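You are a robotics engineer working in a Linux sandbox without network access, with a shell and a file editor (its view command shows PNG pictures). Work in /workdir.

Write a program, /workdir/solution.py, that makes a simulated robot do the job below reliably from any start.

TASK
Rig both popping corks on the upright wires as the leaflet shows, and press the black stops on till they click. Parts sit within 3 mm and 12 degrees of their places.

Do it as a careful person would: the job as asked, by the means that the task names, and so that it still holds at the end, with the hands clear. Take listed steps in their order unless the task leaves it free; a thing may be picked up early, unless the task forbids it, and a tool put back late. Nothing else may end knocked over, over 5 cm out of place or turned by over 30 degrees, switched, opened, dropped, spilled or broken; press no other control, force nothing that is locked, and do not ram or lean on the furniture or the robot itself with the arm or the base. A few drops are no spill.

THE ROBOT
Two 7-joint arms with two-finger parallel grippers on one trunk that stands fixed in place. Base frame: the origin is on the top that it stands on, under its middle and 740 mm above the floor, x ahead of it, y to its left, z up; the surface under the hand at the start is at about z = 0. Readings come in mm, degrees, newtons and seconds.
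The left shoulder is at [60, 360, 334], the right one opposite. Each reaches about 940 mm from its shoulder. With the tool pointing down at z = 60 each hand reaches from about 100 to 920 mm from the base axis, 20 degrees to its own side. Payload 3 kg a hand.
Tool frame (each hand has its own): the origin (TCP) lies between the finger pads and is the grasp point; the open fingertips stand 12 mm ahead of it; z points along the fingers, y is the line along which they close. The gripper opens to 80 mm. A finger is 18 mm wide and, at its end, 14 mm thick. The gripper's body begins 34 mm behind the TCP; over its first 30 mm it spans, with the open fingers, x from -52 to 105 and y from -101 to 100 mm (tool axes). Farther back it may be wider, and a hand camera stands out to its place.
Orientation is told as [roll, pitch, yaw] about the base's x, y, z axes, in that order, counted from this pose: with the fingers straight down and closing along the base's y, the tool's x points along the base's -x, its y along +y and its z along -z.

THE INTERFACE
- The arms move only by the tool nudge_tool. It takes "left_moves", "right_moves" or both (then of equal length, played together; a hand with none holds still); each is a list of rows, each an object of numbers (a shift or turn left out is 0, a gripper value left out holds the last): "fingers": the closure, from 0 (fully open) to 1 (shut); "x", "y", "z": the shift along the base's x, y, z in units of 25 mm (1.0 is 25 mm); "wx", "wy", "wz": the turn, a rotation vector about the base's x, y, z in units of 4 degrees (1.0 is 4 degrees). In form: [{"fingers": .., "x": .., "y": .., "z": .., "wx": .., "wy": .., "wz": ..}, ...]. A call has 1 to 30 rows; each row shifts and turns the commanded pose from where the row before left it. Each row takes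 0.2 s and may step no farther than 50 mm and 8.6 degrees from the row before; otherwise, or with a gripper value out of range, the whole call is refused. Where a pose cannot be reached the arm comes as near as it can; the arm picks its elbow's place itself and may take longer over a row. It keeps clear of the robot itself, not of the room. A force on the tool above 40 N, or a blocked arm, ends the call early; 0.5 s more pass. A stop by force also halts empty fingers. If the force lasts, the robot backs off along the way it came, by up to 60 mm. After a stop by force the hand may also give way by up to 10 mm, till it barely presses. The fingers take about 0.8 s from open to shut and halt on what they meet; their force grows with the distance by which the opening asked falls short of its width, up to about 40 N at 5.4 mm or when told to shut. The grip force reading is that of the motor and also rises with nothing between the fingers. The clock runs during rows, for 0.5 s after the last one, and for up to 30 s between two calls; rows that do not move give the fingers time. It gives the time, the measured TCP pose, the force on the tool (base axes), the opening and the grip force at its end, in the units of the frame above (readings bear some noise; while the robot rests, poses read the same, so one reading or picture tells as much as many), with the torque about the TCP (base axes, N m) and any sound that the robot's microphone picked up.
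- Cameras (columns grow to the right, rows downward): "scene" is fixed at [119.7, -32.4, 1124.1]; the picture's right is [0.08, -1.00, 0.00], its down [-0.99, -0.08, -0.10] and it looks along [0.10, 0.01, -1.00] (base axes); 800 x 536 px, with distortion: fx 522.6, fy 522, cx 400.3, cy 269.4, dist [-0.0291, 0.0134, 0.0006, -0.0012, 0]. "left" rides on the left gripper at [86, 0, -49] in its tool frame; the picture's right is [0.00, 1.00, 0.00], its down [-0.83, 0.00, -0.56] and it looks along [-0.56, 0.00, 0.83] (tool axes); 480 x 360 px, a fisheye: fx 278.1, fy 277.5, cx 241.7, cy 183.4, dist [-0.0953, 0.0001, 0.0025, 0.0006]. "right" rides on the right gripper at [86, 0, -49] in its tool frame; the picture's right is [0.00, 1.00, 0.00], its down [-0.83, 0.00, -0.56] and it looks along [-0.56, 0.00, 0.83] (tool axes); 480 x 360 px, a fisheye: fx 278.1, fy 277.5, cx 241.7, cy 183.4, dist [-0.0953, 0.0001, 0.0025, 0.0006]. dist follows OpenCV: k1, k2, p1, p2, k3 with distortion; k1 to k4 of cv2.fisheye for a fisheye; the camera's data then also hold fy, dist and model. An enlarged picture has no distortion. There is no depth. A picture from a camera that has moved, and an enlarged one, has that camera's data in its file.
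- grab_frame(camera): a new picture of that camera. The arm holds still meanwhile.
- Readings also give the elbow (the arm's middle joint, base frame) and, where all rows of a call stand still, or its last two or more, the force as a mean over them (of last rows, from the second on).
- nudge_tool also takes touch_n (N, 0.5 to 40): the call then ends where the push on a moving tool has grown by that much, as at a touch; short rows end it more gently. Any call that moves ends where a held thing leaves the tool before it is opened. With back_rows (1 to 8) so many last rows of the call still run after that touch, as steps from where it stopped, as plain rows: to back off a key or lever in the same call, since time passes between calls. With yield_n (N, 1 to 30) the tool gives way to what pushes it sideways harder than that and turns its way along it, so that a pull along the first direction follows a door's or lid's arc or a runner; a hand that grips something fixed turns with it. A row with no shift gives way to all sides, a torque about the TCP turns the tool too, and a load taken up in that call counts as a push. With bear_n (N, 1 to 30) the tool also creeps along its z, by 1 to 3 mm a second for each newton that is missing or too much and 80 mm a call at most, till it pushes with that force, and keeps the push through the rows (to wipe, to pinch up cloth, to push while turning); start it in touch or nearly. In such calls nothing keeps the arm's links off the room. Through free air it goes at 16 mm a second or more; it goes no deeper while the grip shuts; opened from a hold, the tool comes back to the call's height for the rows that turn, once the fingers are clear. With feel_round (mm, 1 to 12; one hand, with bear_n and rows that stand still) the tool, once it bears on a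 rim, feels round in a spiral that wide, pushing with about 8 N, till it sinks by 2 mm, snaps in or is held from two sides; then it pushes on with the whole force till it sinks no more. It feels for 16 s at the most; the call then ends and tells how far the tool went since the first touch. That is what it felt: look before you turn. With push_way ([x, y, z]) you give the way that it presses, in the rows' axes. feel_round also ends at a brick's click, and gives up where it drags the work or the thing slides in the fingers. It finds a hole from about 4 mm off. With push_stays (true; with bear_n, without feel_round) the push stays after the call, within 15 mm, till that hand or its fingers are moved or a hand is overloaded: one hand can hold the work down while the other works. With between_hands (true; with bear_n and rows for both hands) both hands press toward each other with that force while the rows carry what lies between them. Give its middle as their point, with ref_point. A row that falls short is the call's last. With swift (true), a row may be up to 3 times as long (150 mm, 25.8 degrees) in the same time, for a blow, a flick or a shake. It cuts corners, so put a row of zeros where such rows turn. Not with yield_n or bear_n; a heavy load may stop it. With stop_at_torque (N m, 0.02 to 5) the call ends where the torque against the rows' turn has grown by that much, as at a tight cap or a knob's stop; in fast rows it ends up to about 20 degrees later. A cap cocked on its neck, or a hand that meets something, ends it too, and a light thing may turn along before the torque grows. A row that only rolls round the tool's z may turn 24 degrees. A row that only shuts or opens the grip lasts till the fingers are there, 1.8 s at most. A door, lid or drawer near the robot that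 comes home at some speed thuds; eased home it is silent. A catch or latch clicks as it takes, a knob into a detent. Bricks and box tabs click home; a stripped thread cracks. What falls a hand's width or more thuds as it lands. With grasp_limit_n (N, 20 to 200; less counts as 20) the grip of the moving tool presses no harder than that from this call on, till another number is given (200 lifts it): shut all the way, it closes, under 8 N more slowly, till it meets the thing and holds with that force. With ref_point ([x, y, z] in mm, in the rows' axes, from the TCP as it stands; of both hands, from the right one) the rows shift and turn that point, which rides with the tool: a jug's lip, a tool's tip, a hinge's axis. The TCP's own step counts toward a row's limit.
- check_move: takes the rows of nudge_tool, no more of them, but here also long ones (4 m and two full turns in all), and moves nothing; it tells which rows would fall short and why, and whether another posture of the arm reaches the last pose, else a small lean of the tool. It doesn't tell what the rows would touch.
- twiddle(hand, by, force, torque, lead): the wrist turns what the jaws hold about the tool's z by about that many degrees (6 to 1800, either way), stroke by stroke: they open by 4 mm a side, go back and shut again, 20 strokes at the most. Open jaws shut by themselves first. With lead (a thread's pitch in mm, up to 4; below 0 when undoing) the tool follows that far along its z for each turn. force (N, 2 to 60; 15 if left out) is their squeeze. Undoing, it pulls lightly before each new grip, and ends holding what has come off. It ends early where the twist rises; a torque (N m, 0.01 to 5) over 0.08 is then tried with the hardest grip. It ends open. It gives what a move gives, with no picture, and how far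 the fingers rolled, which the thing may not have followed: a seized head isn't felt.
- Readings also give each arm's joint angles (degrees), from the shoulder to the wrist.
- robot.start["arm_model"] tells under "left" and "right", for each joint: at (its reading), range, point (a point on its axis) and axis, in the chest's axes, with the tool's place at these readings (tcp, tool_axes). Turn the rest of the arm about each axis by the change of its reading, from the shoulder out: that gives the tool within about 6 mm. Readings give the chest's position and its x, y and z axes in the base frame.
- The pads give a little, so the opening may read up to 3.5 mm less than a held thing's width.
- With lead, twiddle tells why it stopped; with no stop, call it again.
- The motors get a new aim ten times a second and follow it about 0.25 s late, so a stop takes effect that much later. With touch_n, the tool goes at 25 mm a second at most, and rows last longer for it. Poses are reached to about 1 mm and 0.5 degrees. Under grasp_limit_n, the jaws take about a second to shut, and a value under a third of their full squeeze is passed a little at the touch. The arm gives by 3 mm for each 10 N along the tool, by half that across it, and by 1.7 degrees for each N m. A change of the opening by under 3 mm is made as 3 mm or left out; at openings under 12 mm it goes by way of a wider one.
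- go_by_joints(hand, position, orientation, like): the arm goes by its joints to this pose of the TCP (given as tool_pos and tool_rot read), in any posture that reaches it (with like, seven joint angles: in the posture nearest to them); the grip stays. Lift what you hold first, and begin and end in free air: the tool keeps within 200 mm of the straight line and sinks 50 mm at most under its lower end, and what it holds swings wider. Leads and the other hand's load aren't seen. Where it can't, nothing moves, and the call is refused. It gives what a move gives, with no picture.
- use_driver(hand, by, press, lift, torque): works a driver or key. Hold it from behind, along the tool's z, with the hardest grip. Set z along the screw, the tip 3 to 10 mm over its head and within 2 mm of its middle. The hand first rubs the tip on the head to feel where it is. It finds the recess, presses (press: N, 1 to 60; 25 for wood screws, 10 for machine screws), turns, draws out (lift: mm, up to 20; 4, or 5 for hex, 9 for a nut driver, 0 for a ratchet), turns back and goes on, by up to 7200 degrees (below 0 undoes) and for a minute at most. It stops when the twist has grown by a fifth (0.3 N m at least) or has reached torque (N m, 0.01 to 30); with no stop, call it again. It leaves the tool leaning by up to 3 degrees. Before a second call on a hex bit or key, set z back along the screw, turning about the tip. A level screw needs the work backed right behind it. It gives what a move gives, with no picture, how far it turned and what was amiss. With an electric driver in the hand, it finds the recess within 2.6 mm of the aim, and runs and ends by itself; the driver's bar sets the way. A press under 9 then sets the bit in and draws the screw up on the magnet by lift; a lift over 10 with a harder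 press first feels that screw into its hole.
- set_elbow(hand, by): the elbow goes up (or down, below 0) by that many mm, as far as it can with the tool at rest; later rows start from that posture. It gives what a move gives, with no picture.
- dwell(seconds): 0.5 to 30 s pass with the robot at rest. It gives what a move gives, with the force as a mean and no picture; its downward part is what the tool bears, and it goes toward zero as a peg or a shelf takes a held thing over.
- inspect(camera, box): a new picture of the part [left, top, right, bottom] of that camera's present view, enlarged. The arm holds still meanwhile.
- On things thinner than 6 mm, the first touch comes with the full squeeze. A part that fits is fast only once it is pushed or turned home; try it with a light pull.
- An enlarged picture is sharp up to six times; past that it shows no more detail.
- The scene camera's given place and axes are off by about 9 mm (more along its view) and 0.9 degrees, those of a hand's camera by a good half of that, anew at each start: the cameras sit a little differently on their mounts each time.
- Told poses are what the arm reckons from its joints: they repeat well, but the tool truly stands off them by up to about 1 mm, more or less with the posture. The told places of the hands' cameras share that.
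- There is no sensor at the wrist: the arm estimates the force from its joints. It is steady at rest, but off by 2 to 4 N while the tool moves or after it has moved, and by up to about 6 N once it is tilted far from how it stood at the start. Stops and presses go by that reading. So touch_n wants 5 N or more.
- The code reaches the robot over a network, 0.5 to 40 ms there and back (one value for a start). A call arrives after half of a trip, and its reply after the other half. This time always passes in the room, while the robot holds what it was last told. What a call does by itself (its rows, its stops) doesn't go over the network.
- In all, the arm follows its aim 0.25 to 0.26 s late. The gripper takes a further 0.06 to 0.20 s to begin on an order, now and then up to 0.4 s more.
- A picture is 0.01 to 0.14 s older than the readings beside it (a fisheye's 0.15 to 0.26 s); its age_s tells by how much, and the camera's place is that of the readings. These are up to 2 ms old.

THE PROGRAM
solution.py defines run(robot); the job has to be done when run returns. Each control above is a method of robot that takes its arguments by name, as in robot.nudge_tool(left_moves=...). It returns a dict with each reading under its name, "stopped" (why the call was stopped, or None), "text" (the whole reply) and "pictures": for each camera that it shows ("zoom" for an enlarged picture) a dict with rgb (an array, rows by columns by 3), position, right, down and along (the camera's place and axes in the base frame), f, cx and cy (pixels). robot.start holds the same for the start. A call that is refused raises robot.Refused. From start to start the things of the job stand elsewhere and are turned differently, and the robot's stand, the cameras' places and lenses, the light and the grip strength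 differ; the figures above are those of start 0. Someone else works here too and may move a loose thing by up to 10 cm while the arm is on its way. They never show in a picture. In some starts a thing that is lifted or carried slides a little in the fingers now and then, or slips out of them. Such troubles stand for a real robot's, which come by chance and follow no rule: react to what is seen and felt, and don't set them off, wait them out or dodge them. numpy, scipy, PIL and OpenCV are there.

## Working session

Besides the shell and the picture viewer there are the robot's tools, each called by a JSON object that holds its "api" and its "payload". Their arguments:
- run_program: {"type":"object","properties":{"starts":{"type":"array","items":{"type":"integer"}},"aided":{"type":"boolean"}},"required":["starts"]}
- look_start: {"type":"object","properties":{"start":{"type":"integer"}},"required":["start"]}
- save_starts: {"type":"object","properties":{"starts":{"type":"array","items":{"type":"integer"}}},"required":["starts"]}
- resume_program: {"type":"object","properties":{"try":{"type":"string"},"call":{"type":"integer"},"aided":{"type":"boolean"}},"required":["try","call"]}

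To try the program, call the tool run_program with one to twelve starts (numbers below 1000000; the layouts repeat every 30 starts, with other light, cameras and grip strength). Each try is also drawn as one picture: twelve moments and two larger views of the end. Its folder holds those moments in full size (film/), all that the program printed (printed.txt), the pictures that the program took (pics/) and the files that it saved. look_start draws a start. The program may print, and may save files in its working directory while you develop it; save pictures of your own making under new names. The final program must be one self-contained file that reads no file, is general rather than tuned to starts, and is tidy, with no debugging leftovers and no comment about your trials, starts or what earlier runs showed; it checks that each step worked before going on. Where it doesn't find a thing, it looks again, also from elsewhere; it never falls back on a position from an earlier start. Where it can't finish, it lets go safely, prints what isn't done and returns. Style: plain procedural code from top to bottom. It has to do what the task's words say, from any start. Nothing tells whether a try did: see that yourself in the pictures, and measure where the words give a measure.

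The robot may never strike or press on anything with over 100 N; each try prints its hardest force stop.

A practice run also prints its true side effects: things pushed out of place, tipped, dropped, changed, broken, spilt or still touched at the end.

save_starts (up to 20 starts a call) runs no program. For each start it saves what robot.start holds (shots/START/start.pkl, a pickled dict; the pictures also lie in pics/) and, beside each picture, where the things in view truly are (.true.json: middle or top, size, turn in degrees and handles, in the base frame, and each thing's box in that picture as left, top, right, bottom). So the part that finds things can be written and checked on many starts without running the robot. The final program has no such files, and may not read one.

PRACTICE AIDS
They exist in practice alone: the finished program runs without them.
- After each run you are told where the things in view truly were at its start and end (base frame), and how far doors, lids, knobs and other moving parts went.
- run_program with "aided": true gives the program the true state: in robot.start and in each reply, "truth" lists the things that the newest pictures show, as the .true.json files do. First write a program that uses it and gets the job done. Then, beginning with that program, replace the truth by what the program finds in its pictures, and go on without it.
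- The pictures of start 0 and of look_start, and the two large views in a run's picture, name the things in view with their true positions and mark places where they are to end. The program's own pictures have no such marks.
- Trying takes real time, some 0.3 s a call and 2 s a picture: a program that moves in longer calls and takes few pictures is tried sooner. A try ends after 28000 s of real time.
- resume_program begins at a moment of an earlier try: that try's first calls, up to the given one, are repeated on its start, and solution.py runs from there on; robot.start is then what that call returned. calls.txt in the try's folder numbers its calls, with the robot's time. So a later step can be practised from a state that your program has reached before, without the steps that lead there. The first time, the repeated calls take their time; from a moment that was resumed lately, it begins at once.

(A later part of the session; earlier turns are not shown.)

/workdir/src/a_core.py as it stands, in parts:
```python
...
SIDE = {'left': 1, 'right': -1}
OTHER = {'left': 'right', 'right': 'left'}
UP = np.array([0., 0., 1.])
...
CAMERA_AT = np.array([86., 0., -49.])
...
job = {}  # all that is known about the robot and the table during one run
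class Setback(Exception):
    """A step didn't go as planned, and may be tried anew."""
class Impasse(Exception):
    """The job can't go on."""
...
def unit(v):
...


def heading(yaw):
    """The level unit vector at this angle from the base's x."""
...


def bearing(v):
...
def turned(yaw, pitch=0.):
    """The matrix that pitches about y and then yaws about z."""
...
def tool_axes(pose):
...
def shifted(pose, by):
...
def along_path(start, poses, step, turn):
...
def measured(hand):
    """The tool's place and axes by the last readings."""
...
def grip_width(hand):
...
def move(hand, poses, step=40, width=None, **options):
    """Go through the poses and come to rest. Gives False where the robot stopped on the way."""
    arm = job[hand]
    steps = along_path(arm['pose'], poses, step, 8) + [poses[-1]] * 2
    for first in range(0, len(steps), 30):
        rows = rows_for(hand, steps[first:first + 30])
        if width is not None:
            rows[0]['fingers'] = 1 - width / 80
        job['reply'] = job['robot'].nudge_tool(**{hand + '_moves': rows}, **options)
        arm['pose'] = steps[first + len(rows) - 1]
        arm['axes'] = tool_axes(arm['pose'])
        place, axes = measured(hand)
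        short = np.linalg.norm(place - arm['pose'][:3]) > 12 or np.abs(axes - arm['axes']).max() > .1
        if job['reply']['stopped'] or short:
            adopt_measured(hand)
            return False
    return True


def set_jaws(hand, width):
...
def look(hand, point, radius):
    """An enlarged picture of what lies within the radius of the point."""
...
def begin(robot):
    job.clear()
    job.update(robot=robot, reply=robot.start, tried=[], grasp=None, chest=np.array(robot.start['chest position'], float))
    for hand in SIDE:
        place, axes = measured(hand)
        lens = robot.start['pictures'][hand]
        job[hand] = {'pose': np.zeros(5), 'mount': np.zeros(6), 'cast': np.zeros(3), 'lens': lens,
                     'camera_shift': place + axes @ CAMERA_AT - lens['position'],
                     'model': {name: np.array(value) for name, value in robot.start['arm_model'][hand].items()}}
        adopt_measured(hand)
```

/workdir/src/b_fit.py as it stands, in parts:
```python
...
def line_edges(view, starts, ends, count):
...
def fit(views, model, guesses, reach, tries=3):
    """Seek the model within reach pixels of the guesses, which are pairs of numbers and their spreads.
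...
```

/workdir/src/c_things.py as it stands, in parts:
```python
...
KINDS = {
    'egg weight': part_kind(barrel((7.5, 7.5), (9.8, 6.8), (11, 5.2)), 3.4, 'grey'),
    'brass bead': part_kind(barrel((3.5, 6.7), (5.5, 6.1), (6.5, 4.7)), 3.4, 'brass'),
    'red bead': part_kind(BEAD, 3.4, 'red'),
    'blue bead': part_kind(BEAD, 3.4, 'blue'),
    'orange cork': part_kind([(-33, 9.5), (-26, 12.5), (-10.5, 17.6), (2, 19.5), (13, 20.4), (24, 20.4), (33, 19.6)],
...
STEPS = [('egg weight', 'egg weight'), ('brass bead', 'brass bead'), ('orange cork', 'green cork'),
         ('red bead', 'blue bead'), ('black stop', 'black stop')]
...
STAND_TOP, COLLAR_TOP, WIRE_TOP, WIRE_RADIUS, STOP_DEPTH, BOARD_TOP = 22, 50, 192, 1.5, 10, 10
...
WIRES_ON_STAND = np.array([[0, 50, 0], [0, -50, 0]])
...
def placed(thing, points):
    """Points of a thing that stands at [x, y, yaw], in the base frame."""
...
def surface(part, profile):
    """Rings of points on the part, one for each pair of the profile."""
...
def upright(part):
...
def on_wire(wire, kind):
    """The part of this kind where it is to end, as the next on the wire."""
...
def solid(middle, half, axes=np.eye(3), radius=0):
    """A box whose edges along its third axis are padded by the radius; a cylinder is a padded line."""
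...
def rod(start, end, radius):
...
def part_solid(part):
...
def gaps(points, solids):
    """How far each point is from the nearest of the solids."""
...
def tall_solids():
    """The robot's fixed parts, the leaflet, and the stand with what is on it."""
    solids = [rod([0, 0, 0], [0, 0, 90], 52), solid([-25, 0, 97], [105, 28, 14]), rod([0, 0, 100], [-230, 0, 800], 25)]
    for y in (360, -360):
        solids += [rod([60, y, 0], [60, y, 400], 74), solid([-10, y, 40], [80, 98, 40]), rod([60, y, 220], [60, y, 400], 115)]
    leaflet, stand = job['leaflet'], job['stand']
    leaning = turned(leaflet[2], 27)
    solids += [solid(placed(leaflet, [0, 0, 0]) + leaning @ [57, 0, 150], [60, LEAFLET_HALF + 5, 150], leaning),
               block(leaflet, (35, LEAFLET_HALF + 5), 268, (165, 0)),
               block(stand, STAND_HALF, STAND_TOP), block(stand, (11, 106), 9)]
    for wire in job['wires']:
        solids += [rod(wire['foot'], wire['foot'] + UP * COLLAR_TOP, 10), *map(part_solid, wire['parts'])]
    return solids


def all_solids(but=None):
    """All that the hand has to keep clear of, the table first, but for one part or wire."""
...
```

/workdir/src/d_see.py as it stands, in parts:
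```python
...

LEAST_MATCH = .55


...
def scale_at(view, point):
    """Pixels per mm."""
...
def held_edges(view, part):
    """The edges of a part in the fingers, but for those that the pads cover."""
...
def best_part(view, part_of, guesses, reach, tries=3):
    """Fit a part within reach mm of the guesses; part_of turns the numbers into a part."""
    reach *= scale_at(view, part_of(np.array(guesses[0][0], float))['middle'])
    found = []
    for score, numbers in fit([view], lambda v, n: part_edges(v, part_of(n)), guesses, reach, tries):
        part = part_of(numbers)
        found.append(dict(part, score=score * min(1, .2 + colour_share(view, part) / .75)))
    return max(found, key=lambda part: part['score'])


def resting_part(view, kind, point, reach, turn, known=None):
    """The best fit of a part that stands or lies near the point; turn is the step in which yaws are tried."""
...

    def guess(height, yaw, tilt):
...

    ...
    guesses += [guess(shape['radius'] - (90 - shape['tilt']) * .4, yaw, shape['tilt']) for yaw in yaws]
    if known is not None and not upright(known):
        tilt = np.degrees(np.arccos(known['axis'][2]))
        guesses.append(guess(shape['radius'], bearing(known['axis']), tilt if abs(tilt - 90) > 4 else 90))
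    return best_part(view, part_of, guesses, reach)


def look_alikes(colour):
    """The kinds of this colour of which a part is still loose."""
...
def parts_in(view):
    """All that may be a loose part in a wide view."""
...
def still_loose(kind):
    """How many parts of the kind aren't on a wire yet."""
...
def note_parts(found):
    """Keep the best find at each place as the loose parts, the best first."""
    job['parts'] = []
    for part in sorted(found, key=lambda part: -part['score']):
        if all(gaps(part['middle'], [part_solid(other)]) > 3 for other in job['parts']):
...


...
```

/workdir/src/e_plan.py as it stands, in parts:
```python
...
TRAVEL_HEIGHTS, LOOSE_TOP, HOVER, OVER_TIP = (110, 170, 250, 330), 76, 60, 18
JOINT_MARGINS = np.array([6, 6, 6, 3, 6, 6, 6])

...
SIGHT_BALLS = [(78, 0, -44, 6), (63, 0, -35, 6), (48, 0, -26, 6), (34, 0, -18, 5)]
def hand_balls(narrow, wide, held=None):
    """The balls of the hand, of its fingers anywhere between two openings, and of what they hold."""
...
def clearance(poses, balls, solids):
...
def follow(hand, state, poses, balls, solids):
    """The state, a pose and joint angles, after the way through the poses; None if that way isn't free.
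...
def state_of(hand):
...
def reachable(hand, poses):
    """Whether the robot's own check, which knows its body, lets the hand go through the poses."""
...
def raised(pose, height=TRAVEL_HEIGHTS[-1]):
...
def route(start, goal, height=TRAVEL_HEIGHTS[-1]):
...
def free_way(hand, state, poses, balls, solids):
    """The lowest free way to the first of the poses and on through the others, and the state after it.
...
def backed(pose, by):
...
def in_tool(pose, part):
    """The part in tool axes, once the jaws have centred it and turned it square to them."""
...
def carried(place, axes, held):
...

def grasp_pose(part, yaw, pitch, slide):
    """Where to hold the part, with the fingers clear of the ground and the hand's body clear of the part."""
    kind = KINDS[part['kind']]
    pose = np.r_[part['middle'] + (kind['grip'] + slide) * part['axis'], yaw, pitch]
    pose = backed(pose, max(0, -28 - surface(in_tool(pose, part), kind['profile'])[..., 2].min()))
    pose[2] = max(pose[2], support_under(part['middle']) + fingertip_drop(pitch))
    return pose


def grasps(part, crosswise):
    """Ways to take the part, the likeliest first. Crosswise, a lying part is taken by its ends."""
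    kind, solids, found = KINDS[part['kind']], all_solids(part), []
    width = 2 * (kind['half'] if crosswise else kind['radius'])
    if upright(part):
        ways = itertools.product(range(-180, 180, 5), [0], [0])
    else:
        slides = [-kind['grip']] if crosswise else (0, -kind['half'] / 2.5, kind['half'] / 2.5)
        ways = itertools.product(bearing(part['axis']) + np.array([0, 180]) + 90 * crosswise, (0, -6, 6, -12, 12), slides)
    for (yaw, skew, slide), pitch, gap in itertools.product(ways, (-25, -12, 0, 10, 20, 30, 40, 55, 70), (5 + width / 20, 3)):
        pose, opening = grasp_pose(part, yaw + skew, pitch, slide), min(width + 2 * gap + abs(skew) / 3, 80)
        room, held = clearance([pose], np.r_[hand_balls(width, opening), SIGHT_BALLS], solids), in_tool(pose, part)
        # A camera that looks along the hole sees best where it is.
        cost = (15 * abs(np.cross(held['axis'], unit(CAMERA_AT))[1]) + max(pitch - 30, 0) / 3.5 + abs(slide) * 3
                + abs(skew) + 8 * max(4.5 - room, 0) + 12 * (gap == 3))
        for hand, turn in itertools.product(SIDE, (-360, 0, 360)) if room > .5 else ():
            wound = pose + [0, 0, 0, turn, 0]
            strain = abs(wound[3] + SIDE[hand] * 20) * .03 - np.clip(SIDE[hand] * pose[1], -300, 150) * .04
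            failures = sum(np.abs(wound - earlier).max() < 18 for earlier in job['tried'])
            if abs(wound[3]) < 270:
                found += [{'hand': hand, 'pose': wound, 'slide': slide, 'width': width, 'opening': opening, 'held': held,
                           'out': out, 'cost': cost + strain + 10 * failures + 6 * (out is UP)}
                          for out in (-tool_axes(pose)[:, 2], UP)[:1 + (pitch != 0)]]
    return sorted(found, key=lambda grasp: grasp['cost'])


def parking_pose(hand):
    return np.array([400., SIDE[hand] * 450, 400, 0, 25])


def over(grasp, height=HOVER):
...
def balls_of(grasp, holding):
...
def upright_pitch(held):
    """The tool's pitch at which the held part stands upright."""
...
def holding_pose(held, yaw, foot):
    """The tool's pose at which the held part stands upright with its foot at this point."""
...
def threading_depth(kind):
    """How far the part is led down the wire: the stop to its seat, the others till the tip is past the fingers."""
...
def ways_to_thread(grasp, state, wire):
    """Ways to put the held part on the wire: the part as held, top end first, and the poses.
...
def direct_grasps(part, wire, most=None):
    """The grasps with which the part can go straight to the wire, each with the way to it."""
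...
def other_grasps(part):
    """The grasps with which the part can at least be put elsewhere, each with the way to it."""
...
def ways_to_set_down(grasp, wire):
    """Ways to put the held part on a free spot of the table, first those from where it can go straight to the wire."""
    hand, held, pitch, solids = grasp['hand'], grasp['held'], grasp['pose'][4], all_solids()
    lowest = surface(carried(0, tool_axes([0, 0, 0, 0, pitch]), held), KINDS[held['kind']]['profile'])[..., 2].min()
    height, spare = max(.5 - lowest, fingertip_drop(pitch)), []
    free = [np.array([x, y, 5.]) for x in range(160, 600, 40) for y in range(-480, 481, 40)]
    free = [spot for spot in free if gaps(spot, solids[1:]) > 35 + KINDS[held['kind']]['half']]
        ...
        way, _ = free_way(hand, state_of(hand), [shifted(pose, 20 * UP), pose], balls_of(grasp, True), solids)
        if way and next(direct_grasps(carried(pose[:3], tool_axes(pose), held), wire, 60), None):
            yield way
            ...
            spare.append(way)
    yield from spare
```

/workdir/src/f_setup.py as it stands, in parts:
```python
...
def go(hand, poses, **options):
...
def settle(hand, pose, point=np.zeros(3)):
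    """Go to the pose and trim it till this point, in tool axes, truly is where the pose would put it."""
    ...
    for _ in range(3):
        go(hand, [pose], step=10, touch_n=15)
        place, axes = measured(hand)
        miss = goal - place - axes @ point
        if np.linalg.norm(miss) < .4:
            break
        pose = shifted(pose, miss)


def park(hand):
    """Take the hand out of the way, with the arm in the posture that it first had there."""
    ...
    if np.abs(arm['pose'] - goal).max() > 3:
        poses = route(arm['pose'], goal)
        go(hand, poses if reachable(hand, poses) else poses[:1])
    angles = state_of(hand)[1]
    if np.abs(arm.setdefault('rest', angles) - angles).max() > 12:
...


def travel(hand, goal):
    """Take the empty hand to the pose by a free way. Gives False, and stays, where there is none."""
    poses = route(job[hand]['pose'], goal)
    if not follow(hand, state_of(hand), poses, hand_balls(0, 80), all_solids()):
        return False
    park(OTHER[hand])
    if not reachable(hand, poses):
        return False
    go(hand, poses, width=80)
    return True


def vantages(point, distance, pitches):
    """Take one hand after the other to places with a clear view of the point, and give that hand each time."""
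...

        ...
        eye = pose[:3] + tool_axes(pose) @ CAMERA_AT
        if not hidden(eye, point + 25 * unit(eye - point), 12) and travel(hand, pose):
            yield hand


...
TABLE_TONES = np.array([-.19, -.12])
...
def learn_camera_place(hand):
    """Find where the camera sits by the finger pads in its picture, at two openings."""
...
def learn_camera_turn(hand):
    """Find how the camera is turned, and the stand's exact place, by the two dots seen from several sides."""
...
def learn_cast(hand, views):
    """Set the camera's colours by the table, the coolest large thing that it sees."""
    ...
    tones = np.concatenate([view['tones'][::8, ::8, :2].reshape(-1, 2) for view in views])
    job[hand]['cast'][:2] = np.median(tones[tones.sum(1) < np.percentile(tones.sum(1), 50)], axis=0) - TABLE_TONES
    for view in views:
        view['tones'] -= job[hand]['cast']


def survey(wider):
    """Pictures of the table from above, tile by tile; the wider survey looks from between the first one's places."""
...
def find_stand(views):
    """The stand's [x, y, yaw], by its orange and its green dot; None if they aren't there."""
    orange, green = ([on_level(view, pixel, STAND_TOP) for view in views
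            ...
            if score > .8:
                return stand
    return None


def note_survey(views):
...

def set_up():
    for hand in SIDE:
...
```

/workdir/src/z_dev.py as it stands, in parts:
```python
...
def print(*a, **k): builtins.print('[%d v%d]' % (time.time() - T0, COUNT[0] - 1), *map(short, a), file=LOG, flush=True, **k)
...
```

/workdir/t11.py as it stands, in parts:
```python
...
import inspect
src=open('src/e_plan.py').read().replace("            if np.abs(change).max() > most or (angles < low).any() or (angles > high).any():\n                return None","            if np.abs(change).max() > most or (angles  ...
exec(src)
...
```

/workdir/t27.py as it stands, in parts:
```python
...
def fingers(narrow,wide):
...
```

View /workdir/v/x.png

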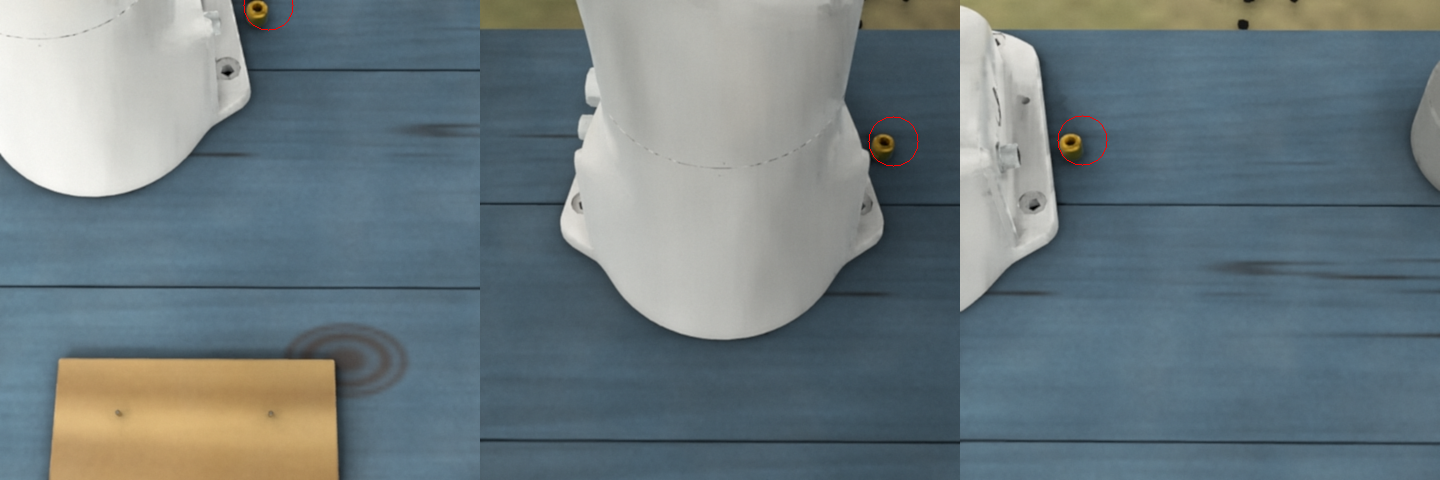

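```bash
cd /workdir && python - <<'E'
def sub(p,a,b):
    s=open(p).read();assert s.count(a)==1,(p,a,s.count(a));open(p,'w').write(s.replace(a,b))
sub('src/c_things.py',"""        solids += [rod([60, y, 0], [60, y, 400], 74), solid([-10, y, 40], [80, 98, 40]), rod([60, y, 220], [60, y, 400], 115)]
""","""        solids += [solid([-12, y, 8], [82, 94, 8]), solid([-25, y, 35], [70, 83, 35]), rod([60, y, 0], [60, y, 70], 74),
                   rod([60, y, 70], [60, y, 334], 68), rod([60, y - 130, 325], [60, y + 130, 325], 75)]
""")
sub('src/e_plan.py','''def grasp_pose(part, yaw, pitch, slide):
    """Where to hold the part, with the fingers clear of the ground and the hand's body clear of the part."""
    kind = KINDS[part['kind']]
    pose = np.r_[part['middle'] + (kind['grip'] + slide) * part['axis'], yaw, pitch]
    pose = backed(pose, max(0, -28 - surface(in_tool(pose, part), kind['profile'])[..., 2].min()))
''','''def grip_point(part, closing):
    """Where jaws that close along this line are to meet the part."""
    return part['middle'] + KINDS[part['kind']]['grip'] * part['axis'] * (abs(part['axis'] @ closing) < .7)


def grasp_pose(part, yaw, pitch, slide):
    """Where to hold the part, with the fingers clear of the ground and the hand's body clear of the part."""
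    pose = np.r_[grip_point(part, heading(yaw + 90)) + slide * heading(yaw), yaw, pitch]
    pose = backed(pose, max(0, -28 - surface(in_tool(pose, part), KINDS[part['kind']]['profile'])[..., 2].min()))
''')
s=open('src/e_plan.py').read()
a=s.index("def grasps(");b=s.index("def parking_pose")
s=s[:a]+'''def grasps(part, crosswise):
    """Ways to take the part, the likeliest first. Crosswise, a lying part is taken by its ends."""
    kind, solids, found = KINDS[part['kind']], all_solids(part), []
    width = 2 * (kind['half'] if crosswise else kind['radius'])
    if upright(part):
        turns = itertools.product(range(-180, 180, 5), [0])
    else:
        turns = itertools.product(bearing(part['axis']) + np.array([0, 180]) + 90 * crosswise, (0, -6, 6, -12, 12))
    for (yaw, skew), pitch, slide, gap in itertools.product(turns, GRASP_PITCHES, (0, -2, 2, -4.5, 4.5), (5 + width / 20, 3)):
        pose, opening = grasp_pose(part, yaw + skew, pitch, slide), min(width + 2 * gap + abs(skew) / 3, 80)
        room = clearance([pose], np.r_[hand_balls(width, opening), SIGHT_BALLS], solids)
        if room < .5:
            continue
        held = in_tool(pose, part)
        x, _, z = grip_point(held, [0, 1, 0])
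        off_pads = max(abs(x) - 4, z - 8, 0)
        askew = abs(np.cross(held['axis'], unit(CAMERA_AT))[1])  # a camera that looks along the hole sees it best
        cost = (12 * askew + 3 * off_pads ** 2 + max(pitch - 30, 0) / 3.5 + abs(slide) / 2 + abs(skew)
                + 8 * max(4.5 - room, 0) + 12 * (gap == 3))
        for hand, wound in itertools.product(SIDE, (pose + [0, 0, 0, turn, 0] for turn in (-360, 0, 360))):
            if abs(wound[3]) < 270:
                strain = abs(wound[3] + SIDE[hand] * 20) * .03 - np.clip(SIDE[hand] * pose[1], -300, 150) * .04
                failures = sum(np.abs(wound - earlier).max() < 18 for earlier in job['tried'])
                found += [{'hand': hand, 'pose': wound, 'slide': slide, 'width': width, 'opening': opening, 'held': held,
                           'out': out, 'cost': cost + strain + 10 * failures + 6 * (out is UP)}
                          for out in (-tool_axes(pose)[:, 2], UP)[:1 + (pitch != 0)]]
    return sorted(found, key=lambda grasp: grasp['cost'])


'''+s[b:]
s=s.replace("JOINT_MARGINS = np","GRASP_PITCHES = (-25, -12, 0, 10, 20, 30, 40, 55, 70)\nJOINT_MARGINS = np")
s=s.replace("""wire, 60), None):""","""wire, 150), None):""")
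s=s.replace("""    yield from spare
""","""    yield from spare
    yield route(job[hand]['pose'], over(grasp)) + [grasp['pose']]
""")
s=s.replace('''first those from where it can go straight to the wire."""
    hand, held, pitch''','''first those from where it can go straight to the wire.

    The last way leads back to where it was taken.
    """
    hand, held, pitch''')
open('src/e_plan.py','w').write(s)

sub('src/a_core.py','''    """Go through the poses and come to rest. Gives False where the robot stopped on the way."""
    arm = job[hand]
    steps = along_path(arm['pose'], poses, step, 8) + [poses[-1]] * 2
''','''    """Go through the poses, with a rest at each so as to cut no corner. Gives False where the robot stopped."""
    arm = job[hand]
    steps = along_path(arm['pose'], np.repeat(poses, 2, axis=0), step, 8) + [poses[-1]]
''')
sub('src/f_setup.py','''        go(hand, [pose], step=10, touch_n=15)
        place, axes = measured(hand)
        miss = goal - place - axes @ point
        if np.linalg.norm(miss) < .4:
''','''        arrived = move(hand, [pose], step=10, touch_n=15)
        place, axes = measured(hand)
        miss = goal - place - axes @ point
        if not arrived or np.linalg.norm(miss) < .4:
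''')
sub('src/f_setup.py','''        poses = route(arm['pose'], goal)
        go(hand, poses if reachable(hand, poses) else poses[:1])
''','''        way = 'boards' in job and free_way(hand, state_of(hand), [goal], empty_hand(hand), all_solids())[0]
        way = way or route(arm['pose'], goal)
        go(hand, way if reachable(hand, way) else [raised(arm['pose'])])
''')
sub('src/f_setup.py','''def park(hand):''','''def empty_hand(hand):
    return hand_balls(0, grip_width(hand))


def park(hand):''')
sub('src/f_setup.py','''    poses = route(job[hand]['pose'], goal)
    if not follow(hand, state_of(hand), poses, hand_balls(0, 80), all_solids()):
        return False
    park(OTHER[hand])
    if not reachable(hand, poses):
        return False
    go(hand, poses, width=80)
    return True
''','''    way, _ = free_way(hand, state_of(hand), [goal], empty_hand(hand), all_solids())
    if not way:
        return False
    park(OTHER[hand])
    if not reachable(hand, way):
        return False
    go(hand, way)
    return True
''')
sub('src/f_setup.py','''travel(hand, pose):
            yield hand''','''travel(hand, pose):
            set_jaws(hand, 80)
            yield hand''')
sub('src/d_see.py','''    if known is not None and not upright(known):
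        tilt = np.degrees(np.arccos(known['axis'][2]))
        guesses.append(guess(shape['radius'], bearing(known['axis']), tilt if abs(tilt - 90) > 4 else 90))
    return best_part(view, part_of, guesses, reach)
''','''    found = best_part(view, part_of, guesses, reach)
    if known is None or upright(known):
        return found
    # From some sides a lying bead looks the same along and across: there, what is known of it counts.
    tilt = np.degrees(np.arccos(known['axis'][2]))
    same = best_part(view, part_of, [guess(shape['radius'], bearing(known['axis']), tilt if abs(tilt - 90) > 4 else 90)], reach)
    return same if same['score'] > found['score'] - .08 * ('checked' in known) else found
''')
E
cat > src/g_act.py <<'E'


# ---------------------------------------------------------------- picking a part up

def forget(part):
    job['parts'] = [other for other in job['parts'] if other is not part]


def glance_at(part):
    """Look anew at the part and around it. Gives the part as it is now, or None if it isn't there."""
    forget(part)
    kinds = look_alikes(KINDS[part['kind']]['colour'])
    for hand in itertools.islice(vantages(part['middle'], 420, (4, 18, 58, 34)), 2):
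        around = parts_in(look(hand, part['middle'], 140))
        note_parts(job['parts'] + [other for other in around if gaps(other['middle'], [part_solid(part)]) > 3])
        view = look(hand, part['middle'], 50)
        seen = max((resting_part(view, kind, part['middle'], 15, 15, part) for kind in kinds), key=score_of)
        print('glance', hand, part, seen)
        if seen['score'] > LEAST_MATCH:
            seen['checked'] = True
            job['parts'] = [seen] + [other for other in job['parts'] if gaps(other['middle'], [part_solid(seen)]) > 3]
            return seen
    return None


def loose_part(kind, wire):
    """The loose part of this kind that lies handiest for the wire, freshly seen."""
    aside = wire['foot'] - placed(job['stand'], [0, 0, 0])
    for wider in (None, False, True):
        if wider is not None:
            note_survey(survey(wider))
        for _ in range(6):
            known = sorted((part for part in job['parts'] if part['kind'] == kind), key=score_of, reverse=True)
            known = known or [part for part in job['parts']
                              if KINDS[part['kind']]['colour'] == KINDS[kind]['colour'] and 'checked' not in part]
            if not known:
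                break
            part = max(known[:still_loose(kind)], key=lambda part: part['middle'] @ aside)
            part = part if part.pop('just_seen', False) else glance_at(part)
            if part and part['kind'] == kind:
                return part
    raise Impasse(f"no loose {kind} was found")


def hover(part, grasp, way):
    """Take the open hand over the part, and fit the grasp to what it sees there. Gives the part as seen."""
    hand, pose, kind = grasp['hand'], grasp['pose'], KINDS[part['kind']]
    go(hand, way[:-1], width=grasp['opening'])
    seen = resting_part(look(hand, part['middle'], 22 + kind['half']), part['kind'], part['middle'], 8, 15, part)
    print('hover', seen)
    if seen['score'] < .4:
        raise Setback("it is no longer in its place")
    if kind['either_way'] and seen['axis'] @ part['axis'] < 0:
        seen['axis'] = -seen['axis']
    forget(part)
    job['parts'].append(seen)
    seen['checked'] = True
    turn = 0 if upright(seen) else (bearing(seen['axis']) - bearing(part['axis']) + 180) % 360 - 180
    for yaw in (pose[3] + turn, pose[3]):
        grasp['pose'] = grasp_pose(seen, yaw, pose[4], grasp['slide'])
        room = clearance([over(grasp), grasp['pose']], balls_of(grasp, False), all_solids(seen))
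        if abs(yaw - pose[3] - turn) < 6 and seen['axis'] @ part['axis'] > .9 and room > -1.5:
            return seen
    seen['just_seen'] = True
    raise Setback("it lies otherwise than it seemed")


def pick(part, wire):
    """Take the part and lift it, if it can be so that it can go straight to the wire."""
    park_both()
    for grasp, way in itertools.chain(direct_grasps(part, wire), other_grasps(part)):
        if reachable(grasp['hand'], way):
            break
    else:
        raise Setback("there is no way to take it")
    print('grasp', grasp, way[1][2])
    hand = grasp['hand']
    job['tried'].append(grasp['pose'])
    part = hover(part, grasp, way)
    settle(hand, over(grasp, 25))
    move(hand, [shifted(job[hand]['pose'], -25 * grasp['out'])], step=5, touch_n=8)
    place = measured(hand)[0]
    print('approach', place - grasp['pose'][:3], job['reply']['stopped'])
    if np.linalg.norm(place - grasp['pose'][:3]) < 3.5:
        set_jaws(hand, 0)
        print('grip', grip_width(hand), job['reply'][hand + '_force'])
    if abs(grip_width(hand) + 1 - grasp['width']) > 3.5:
        set_jaws(hand, grasp['opening'])
        go(hand, [over(grasp)])
        raise Setback("it didn't come between the fingers")
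    forget(part)
    job['grasp'] = dict(grasp, held=in_tool(np.r_[place, grasp['pose'][3:]], part))
    carry([over(grasp)])


def holds():
    """Whether the part that was picked is still in the fingers."""
    return job['grasp'] is not None and grip_width(job['grasp']['hand']) > job['grasp']['width'] / 2


def carry(poses):
    arrived = move(job['grasp']['hand'], poses, step=30)
    if not holds():
        raise Setback('it slipped out of the fingers')
    if not arrived:
        raise Setback(f"the arm was stopped on its way ({job['reply']['stopped']})")


def see_held():
    """Note how the part sits in the fingers now: as before, unless the picture clearly shows that it slid."""
    def part_of(numbers):
        return dict(held, middle=np.array([numbers[0], 0, numbers[1]]), axis=turned(0, numbers[2])[:, 2])

    def model(view, numbers):
        return held_edges(view, carried(view['place'], view['axes'], part_of(numbers)))

    hand, held = job['grasp']['hand'], job['grasp']['held']
    if abs(held['axis'][1]) > .7:
        return held
    view = look(hand, carried(*measured(hand), held)['middle'], KINDS[held['kind']]['half'] + 16)
    before = np.r_[held['middle'][::2], np.degrees(np.arctan2(*held['axis'][::2]))]
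    scale, down = scale_at(view, view['place']), -view['axes'][2, ::2]
    still = fit([view], model, [(before, [.3, .3, .8])], 1.5 * scale)[0]
    guesses = [(before + [*slid * down, turn], [1, 1, 6]) for slid in (0, 4, 8, 12) for turn in range(-45, 46, 15)]
    slid = fit([view], model, guesses, 7 * scale, tries=5)[0]
    score, numbers = slid if slid[0] > still[0] + .3 else still
    print('held', before, 'still', still, 'slid', slid, 'SLID' * (slid[0] > still[0] + .3))
    if score > .45:
        job['grasp']['held'] = part_of(numbers)
    return job['grasp']['held']


def let_go(way):
    """Open the fingers a little and take them away through these poses."""
    grasp, job['grasp'] = job['grasp'], None
    set_jaws(grasp['hand'], grasp['opening'])
    print('let go', job['reply'].get('heard'))
    go(grasp['hand'], way)


def set_down(wire):
    """Put the held part on a free spot of the table."""
    hand, held = job['grasp']['hand'], see_held()
    way = next((way for way in ways_to_set_down(job['grasp'], wire) if reachable(hand, way)), None)
    if way is None:
        raise Impasse(f"no place was found to put the {held['kind']} down")
    print('set down', way[-1], way[1][2])
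    carry(way[:-1])
    move(hand, way[-1:], step=5, touch_n=6)
    job['parts'].append(carried(*measured(hand), held))
    let_go([shifted(way[-2], HOVER * UP)])


# ---------------------------------------------------------------- threading

# Where to aim, from the wire's tip, one try after the other: along and across the hand's yaw.
AIMS = [(0, 0), (-1.7, 0), (1.7, 0), (0, 1.7), (0, -1.7), (-3.4, 0), (3.4, 0), (-5, 0), (5, 0)]


def wire_edges(view, tip):
    sides = tip + WIRE_RADIUS * unit(np.cross(tip - view['camera'][0], UP)) * [[1], [-1]]
    return line_edges(view, sides - 2 * UP, sides - 16 * UP, 15)


def sight_wire(wire, sights):
    """Where the wire's tip is, by pictures from the two poses."""
    tip, views = wire['foot'] + WIRE_TOP * UP, []
    for pose in sights:
        carry([pose])
        views.append(look(job['grasp']['hand'], tip - 6 * UP, 22))
    score, seen = fit(views, wire_edges, [(tip, [3, 3, .01])], 4 * scale_at(views[0], tip))[0]
    print('wire', score, seen - tip)
    return seen if score > LEAST_MATCH else tip


def foot_of(held):
    return held['middle'] - KINDS[held['kind']]['half'] * held['axis']


def lower(hand, wire, by, force):
    """Lower the hand till it meets the force, and note whether a stop clicks home on the wire."""
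    move(hand, [shifted(job[hand]['pose'], -by * UP)], step=3, touch_n=force)
    print('lower', job['grasp'] and foot_of(carried(*measured(hand), job['grasp']['held'])) - wire['foot'], bool(job['reply']['stopped']), job['reply'][hand + '_force'], job['reply'].get('heard'))
    wire['clicked'] |= any(sound in str(job['reply'].get('heard')) for sound in ('snap', 'click'))


def press(hand, wire):
    """Press on, harder each time, till the stop clicks."""
    for force in (16, 24, 32):
        if not wire['clicked']:
            lower(hand, wire, 3 + force / 2.5, force)


def press_from_above(wire):
    """Press a stop that sits on the wire with the tips of the shut fingers."""
    knob = wire['foot'] + UP * (WIRE_TOP - STOP_DEPTH + 2 * KINDS['black stop']['half'])
    for hand, yaw in itertools.product(SIDE, (0, 90, -90)):
        if travel(hand, np.r_[knob + 60 * UP, yaw, 0]):
            set_jaws(hand, 0)
            settle(hand, np.r_[knob + 24 * UP, yaw, 0])
            lower(hand, wire, 16, 8)
            press(hand, wire)
            go(hand, [raised(job[hand]['pose'])])
            break
    if not wire['clicked']:
        raise Setback("it didn't click")


def thread(wire):
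    """Put the held part on the wire and let go of it."""
    grasp = job['grasp']
    hand = grasp['hand']
    see_held()
    for planned, way in ways_to_thread(grasp, state_of(hand), wire):
        if reachable(hand, way):
            break
    else:
        raise Setback("it has to be taken anew to reach the wire")
    grasp['held'], yaw = planned, way[-1][3]
    print('way', yaw, upright_pitch(planned), way[0][2])
    carry(way[:3])
    tip = sight_wire(wire, way[2:4])
    for aside in AIMS:
        held, aim = see_held(), tip + turned(yaw) @ [*aside, 0]
        if held['axis'] @ planned['axis'] < .95:
            raise Setback("it has turned in the fingers")
        carry([holding_pose(held, yaw, aim + OVER_TIP * UP)])
        settle(hand, holding_pose(held, yaw, aim + 5 * UP), foot_of(held))
        lower(hand, wire, 5 + threading_depth(held['kind']), 11)
        if foot_of(carried(*measured(hand), held))[2] < WIRE_TOP - 5 or wire['clicked']:
            break
        carry([shifted(job[hand]['pose'], OVER_TIP * UP)])
    else:
        raise Setback("it didn't go onto the wire")
    if held['kind'] == 'black stop':
        press(hand, wire)
    let_go([raised(job[hand]['pose'])])


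def sits_on(wire, kind):
    """Whether a part of this kind is seen in its place as the next on the wire."""
    due = on_wire(wire, kind)
    for hand in itertools.islice(vantages(due['middle'], 360, (0, -10, 14)), 3):
        view = look(hand, due['middle'], 50)
        seen = best_part(view, lambda middle: dict(due, middle=middle), [(due['middle'], [1, 1, 4])], 6)
        print('sits', kind, seen['score'], seen['middle'] - due['middle'])
        if seen['score'] > LEAST_MATCH:
            return True
    return False


# ---------------------------------------------------------------- the job

def rig(wire, kind):
    """Bring a part of the kind onto the wire, beginning anew after each setback."""
    lifted = troubled = False
    for _ in range(14):
        try:
            if holds():
                set_down(wire)
                lifted = False
            job['grasp'] = None
            if troubled:
                park_both()
            if lifted and sits_on(wire, kind):
                if kind == 'black stop' and not wire['clicked']:
                    press_from_above(wire)
                wire['parts'].append(on_wire(wire, kind))
                return
            lifted = troubled = False
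            pick(loose_part(kind, wire), wire)
            lifted = True
            thread(wire)
        except (Setback, job['robot'].Refused) as trouble:
            print(f'The {kind}: {trouble}.')
            troubled = True
    raise Impasse(f"the {kind} couldn't be put on its wire")


def wind_up():
    """Put down what is still held, take the hands clear, and tell what isn't done."""
    try:
        if holds():
            set_down(job['wires'][0])
        park_both()
    except (Setback, Impasse, job['robot'].Refused) as trouble:
        print(f"The hands couldn't be taken clear: {trouble}.")
    for number, (dot, kinds) in enumerate(zip(('orange', 'green'), zip(*STEPS))):
        done = len(job['wires'][number]['parts']) if job['wires'] else 0
        print(f'The wire by the {dot} dot', f"still lacks: {', '.join(kinds[done:])}." if kinds[done:] else 'is rigged.')


def run(robot):
    begin(robot)
    try:
        set_up()
        print(job['stand'], job['leaflet'], job['boards'], *job['parts'], sep='\n')
        for step in STEPS:
            for wire, kind in zip(job['wires'], step):
                print('=====', kind)
                rig(wire, kind)
    except Impasse as trouble:
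        print(f'Giving up: {trouble}.')
    wind_up()
E
python - <<'E'
import os;os.chdir('/workdir')
def sub(p,a,b):
    s=open(p).read();assert s.count(a)==1,(p,a,s.count(a));open(p,'w').write(s.replace(a,b))
sub('src/a_core.py',"tried=[], grasp=None, chest=np.array(robot.start['chest position'], float))","tried=[], grasp=None, wires=[],\n               chest=np.array(robot.start['chest position'], float))")
sub('src/d_see.py',"LEAST_MATCH = .55\n","LEAST_MATCH = .53\n\n\ndef score_of(part):\n    return part['score']\n")
sub('src/d_see.py',"max(found, key=lambda part: part['score'])","max(found, key=score_of)")
sub('src/d_see.py',"sorted(found, key=lambda part: -part['score'])","sorted(found, key=score_of, reverse=True)")
sub('src/f_setup.py',"def travel(hand, goal):","def park_both():\n    for hand in SIDE:\n        park(hand)\n\n\ndef travel(hand, goal):")
sub('src/f_setup.py',"'boards' in job and free_way","'parts' in job and free_way")
sub('src/f_setup.py',"""    for hand in SIDE:
        park(OTHER[hand])
        park(hand)
        for row""","""    for hand in SIDE:
        park_both()
        for row""")
sub('src/f_setup.py',"""    job[hand]['cast'][:2] = np.median(tones[tones.sum(1) < np.percentile(tones.sum(1), 50)], axis=0) - TABLE_TONES
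    for view in views:
        view['tones'] -= job[hand]['cast']
""","""    cast = np.r_[np.median(tones[tones.sum(1) < np.median(tones.sum(1))], axis=0) - TABLE_TONES, 0]
    job[hand]['cast'] += cast
    for view in views:
        view['tones'] -= cast
""")
s=open('src/f_setup.py').read()
s=s[:s.index("def set_up():")]+'''def learn_scene(wider):
    park_both()
    for hand in SIDE:
        learn_camera_place(hand)
    views = survey(wider)
    for hand in SIDE:
        learn_cast(hand, views)
    job['stand'] = find_stand(views)
    for hand in ('right', 'left'):
        learn_camera_turn(hand)
    job['wires'] = [{'foot': foot, 'parts': [], 'clicked': False} for foot in placed(job['stand'], WIRES_ON_STAND)]
    note_survey(views)


def set_up():
    """Learn the cameras and what is on the table, and where that fails, try again from other places."""
    for wider in (False, True, False):
        try:
            return learn_scene(wider)
        except (Setback, job['robot'].Refused) as trouble:
            print(f'Looking around: {trouble}.')
    raise Impasse("the things on the table couldn't be made out")
'''
s=s.replace('''by its orange and its green dot; None if they aren't there."""''','''by its orange and its green dot."""''').replace("""                return stand
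    return None
""","""                return stand
    raise Setback("the stand wasn't found")
""")
open('src/f_setup.py','w').write(s)
E
grep -h ' pads \| sits ' runs/01[3-6]*/log.txt | awk '{print $3,$4,$5,$6}' | sed 's/\[.*//' | sort | tr '\n' ';' | cut -c1-2500; export OMP_NUM_THREADS=1; python t22.py $(seq 0 14) > v/a.txt & python t22.py $(seq 15 29) > v/b.txt; wait; cat v/a.txt v/b.txt | sed 's/  */ /g'
```

```text
pads left 0.78 ;pads left 0.83 ;pads left 0.84 ;pads left 0.85 ;pads left 0.86 ;pads right 0.71 ;pads right 0.73 ;pads right 0.75 ;pads right 0.78 ;pads right 0.79 ;sits black stop 0.79;sits black stop 0.83;sits black stop 0.86;sits black stop 0.87;sits blue bead 0.98;sits blue bead 1.04;sits brass bead 0.09;sits brass bead 0.10;sits brass bead 1.02;sits brass bead 1.07;sits brass bead 1.07;sits brass bead 1.08;sits brass bead 1.08;sits brass bead 1.09;sits brass bead 1.10;sits egg weight 0.93;sits egg weight 0.93;sits egg weight 0.94;sits egg weight 0.94;sits egg weight 0.95;sits egg weight 0.97;sits egg weight 0.98;sits egg weight 0.98;sits egg weight 0.99;sits green cork 1.18;sits green cork 1.19;sits green cork 1.19;sits orange cork 1.13;sits orange cork 1.13;sits orange cork 1.14;sits red bead 0.98;sits red bead 0.99;
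0 27s 
1 25s 
2 24s 
3 21s 
4 30s 
5 25s [blue [505. 181.] l [-45. 30.] c174]
6 19s [black [274. 124.] l [66. 40.] c78]
7 38s [black [ 210. -299.] l [-37. 30.] c30]
8 28s [green [441. 76.] r [22. 10.] c37] OTHER[black [ 458. -100.] r [-35. 20.] c4]
9 23s [black [ 395. -152.] r [136. 0.] c34]
10 17s [black [213. -35.] r [30. 10.] c62]
11 28s [brass [ 274. -114.] r [-40. 30.] c215] OTHER[black [403. 55.] l [-177. -25.] c3]
12 33s 
13 19s OTHER[egg w [448. 289.] l [27. 0.] c-5] [black [424. -79.] r [71. 0.] c30]
14 25s [black [ 306. -117.] l [-126. 30.] c33]
15 28s 
16 31s 
17 38s [brass [183. 401.] r [-25. 30.] c213]
18 45s OTHER[black [ 209. -272.] r [ 0. 40.] c10]
19 19s 
20 22s 
21 22s [blue [422. 40.] l [-122. -25.] c34] OTHER[black [473. -56.] r [130. -25.] c6]
22 40s OTHER[black [ 413. -209.] r [6. 0.] c-6]
23 31s 
24 22s 
25 33s 
26 46s OTHER[black [468. -36.] l [-133. -25.] c6] [black [ 128. -106.] l [-241. 20.] c29]
27 30s 
28 22s [green [522. 272.] l [97. 55.] c38]
29 26s OTHER[black [ 182. -247.] l [-166. -12.] c18]
```

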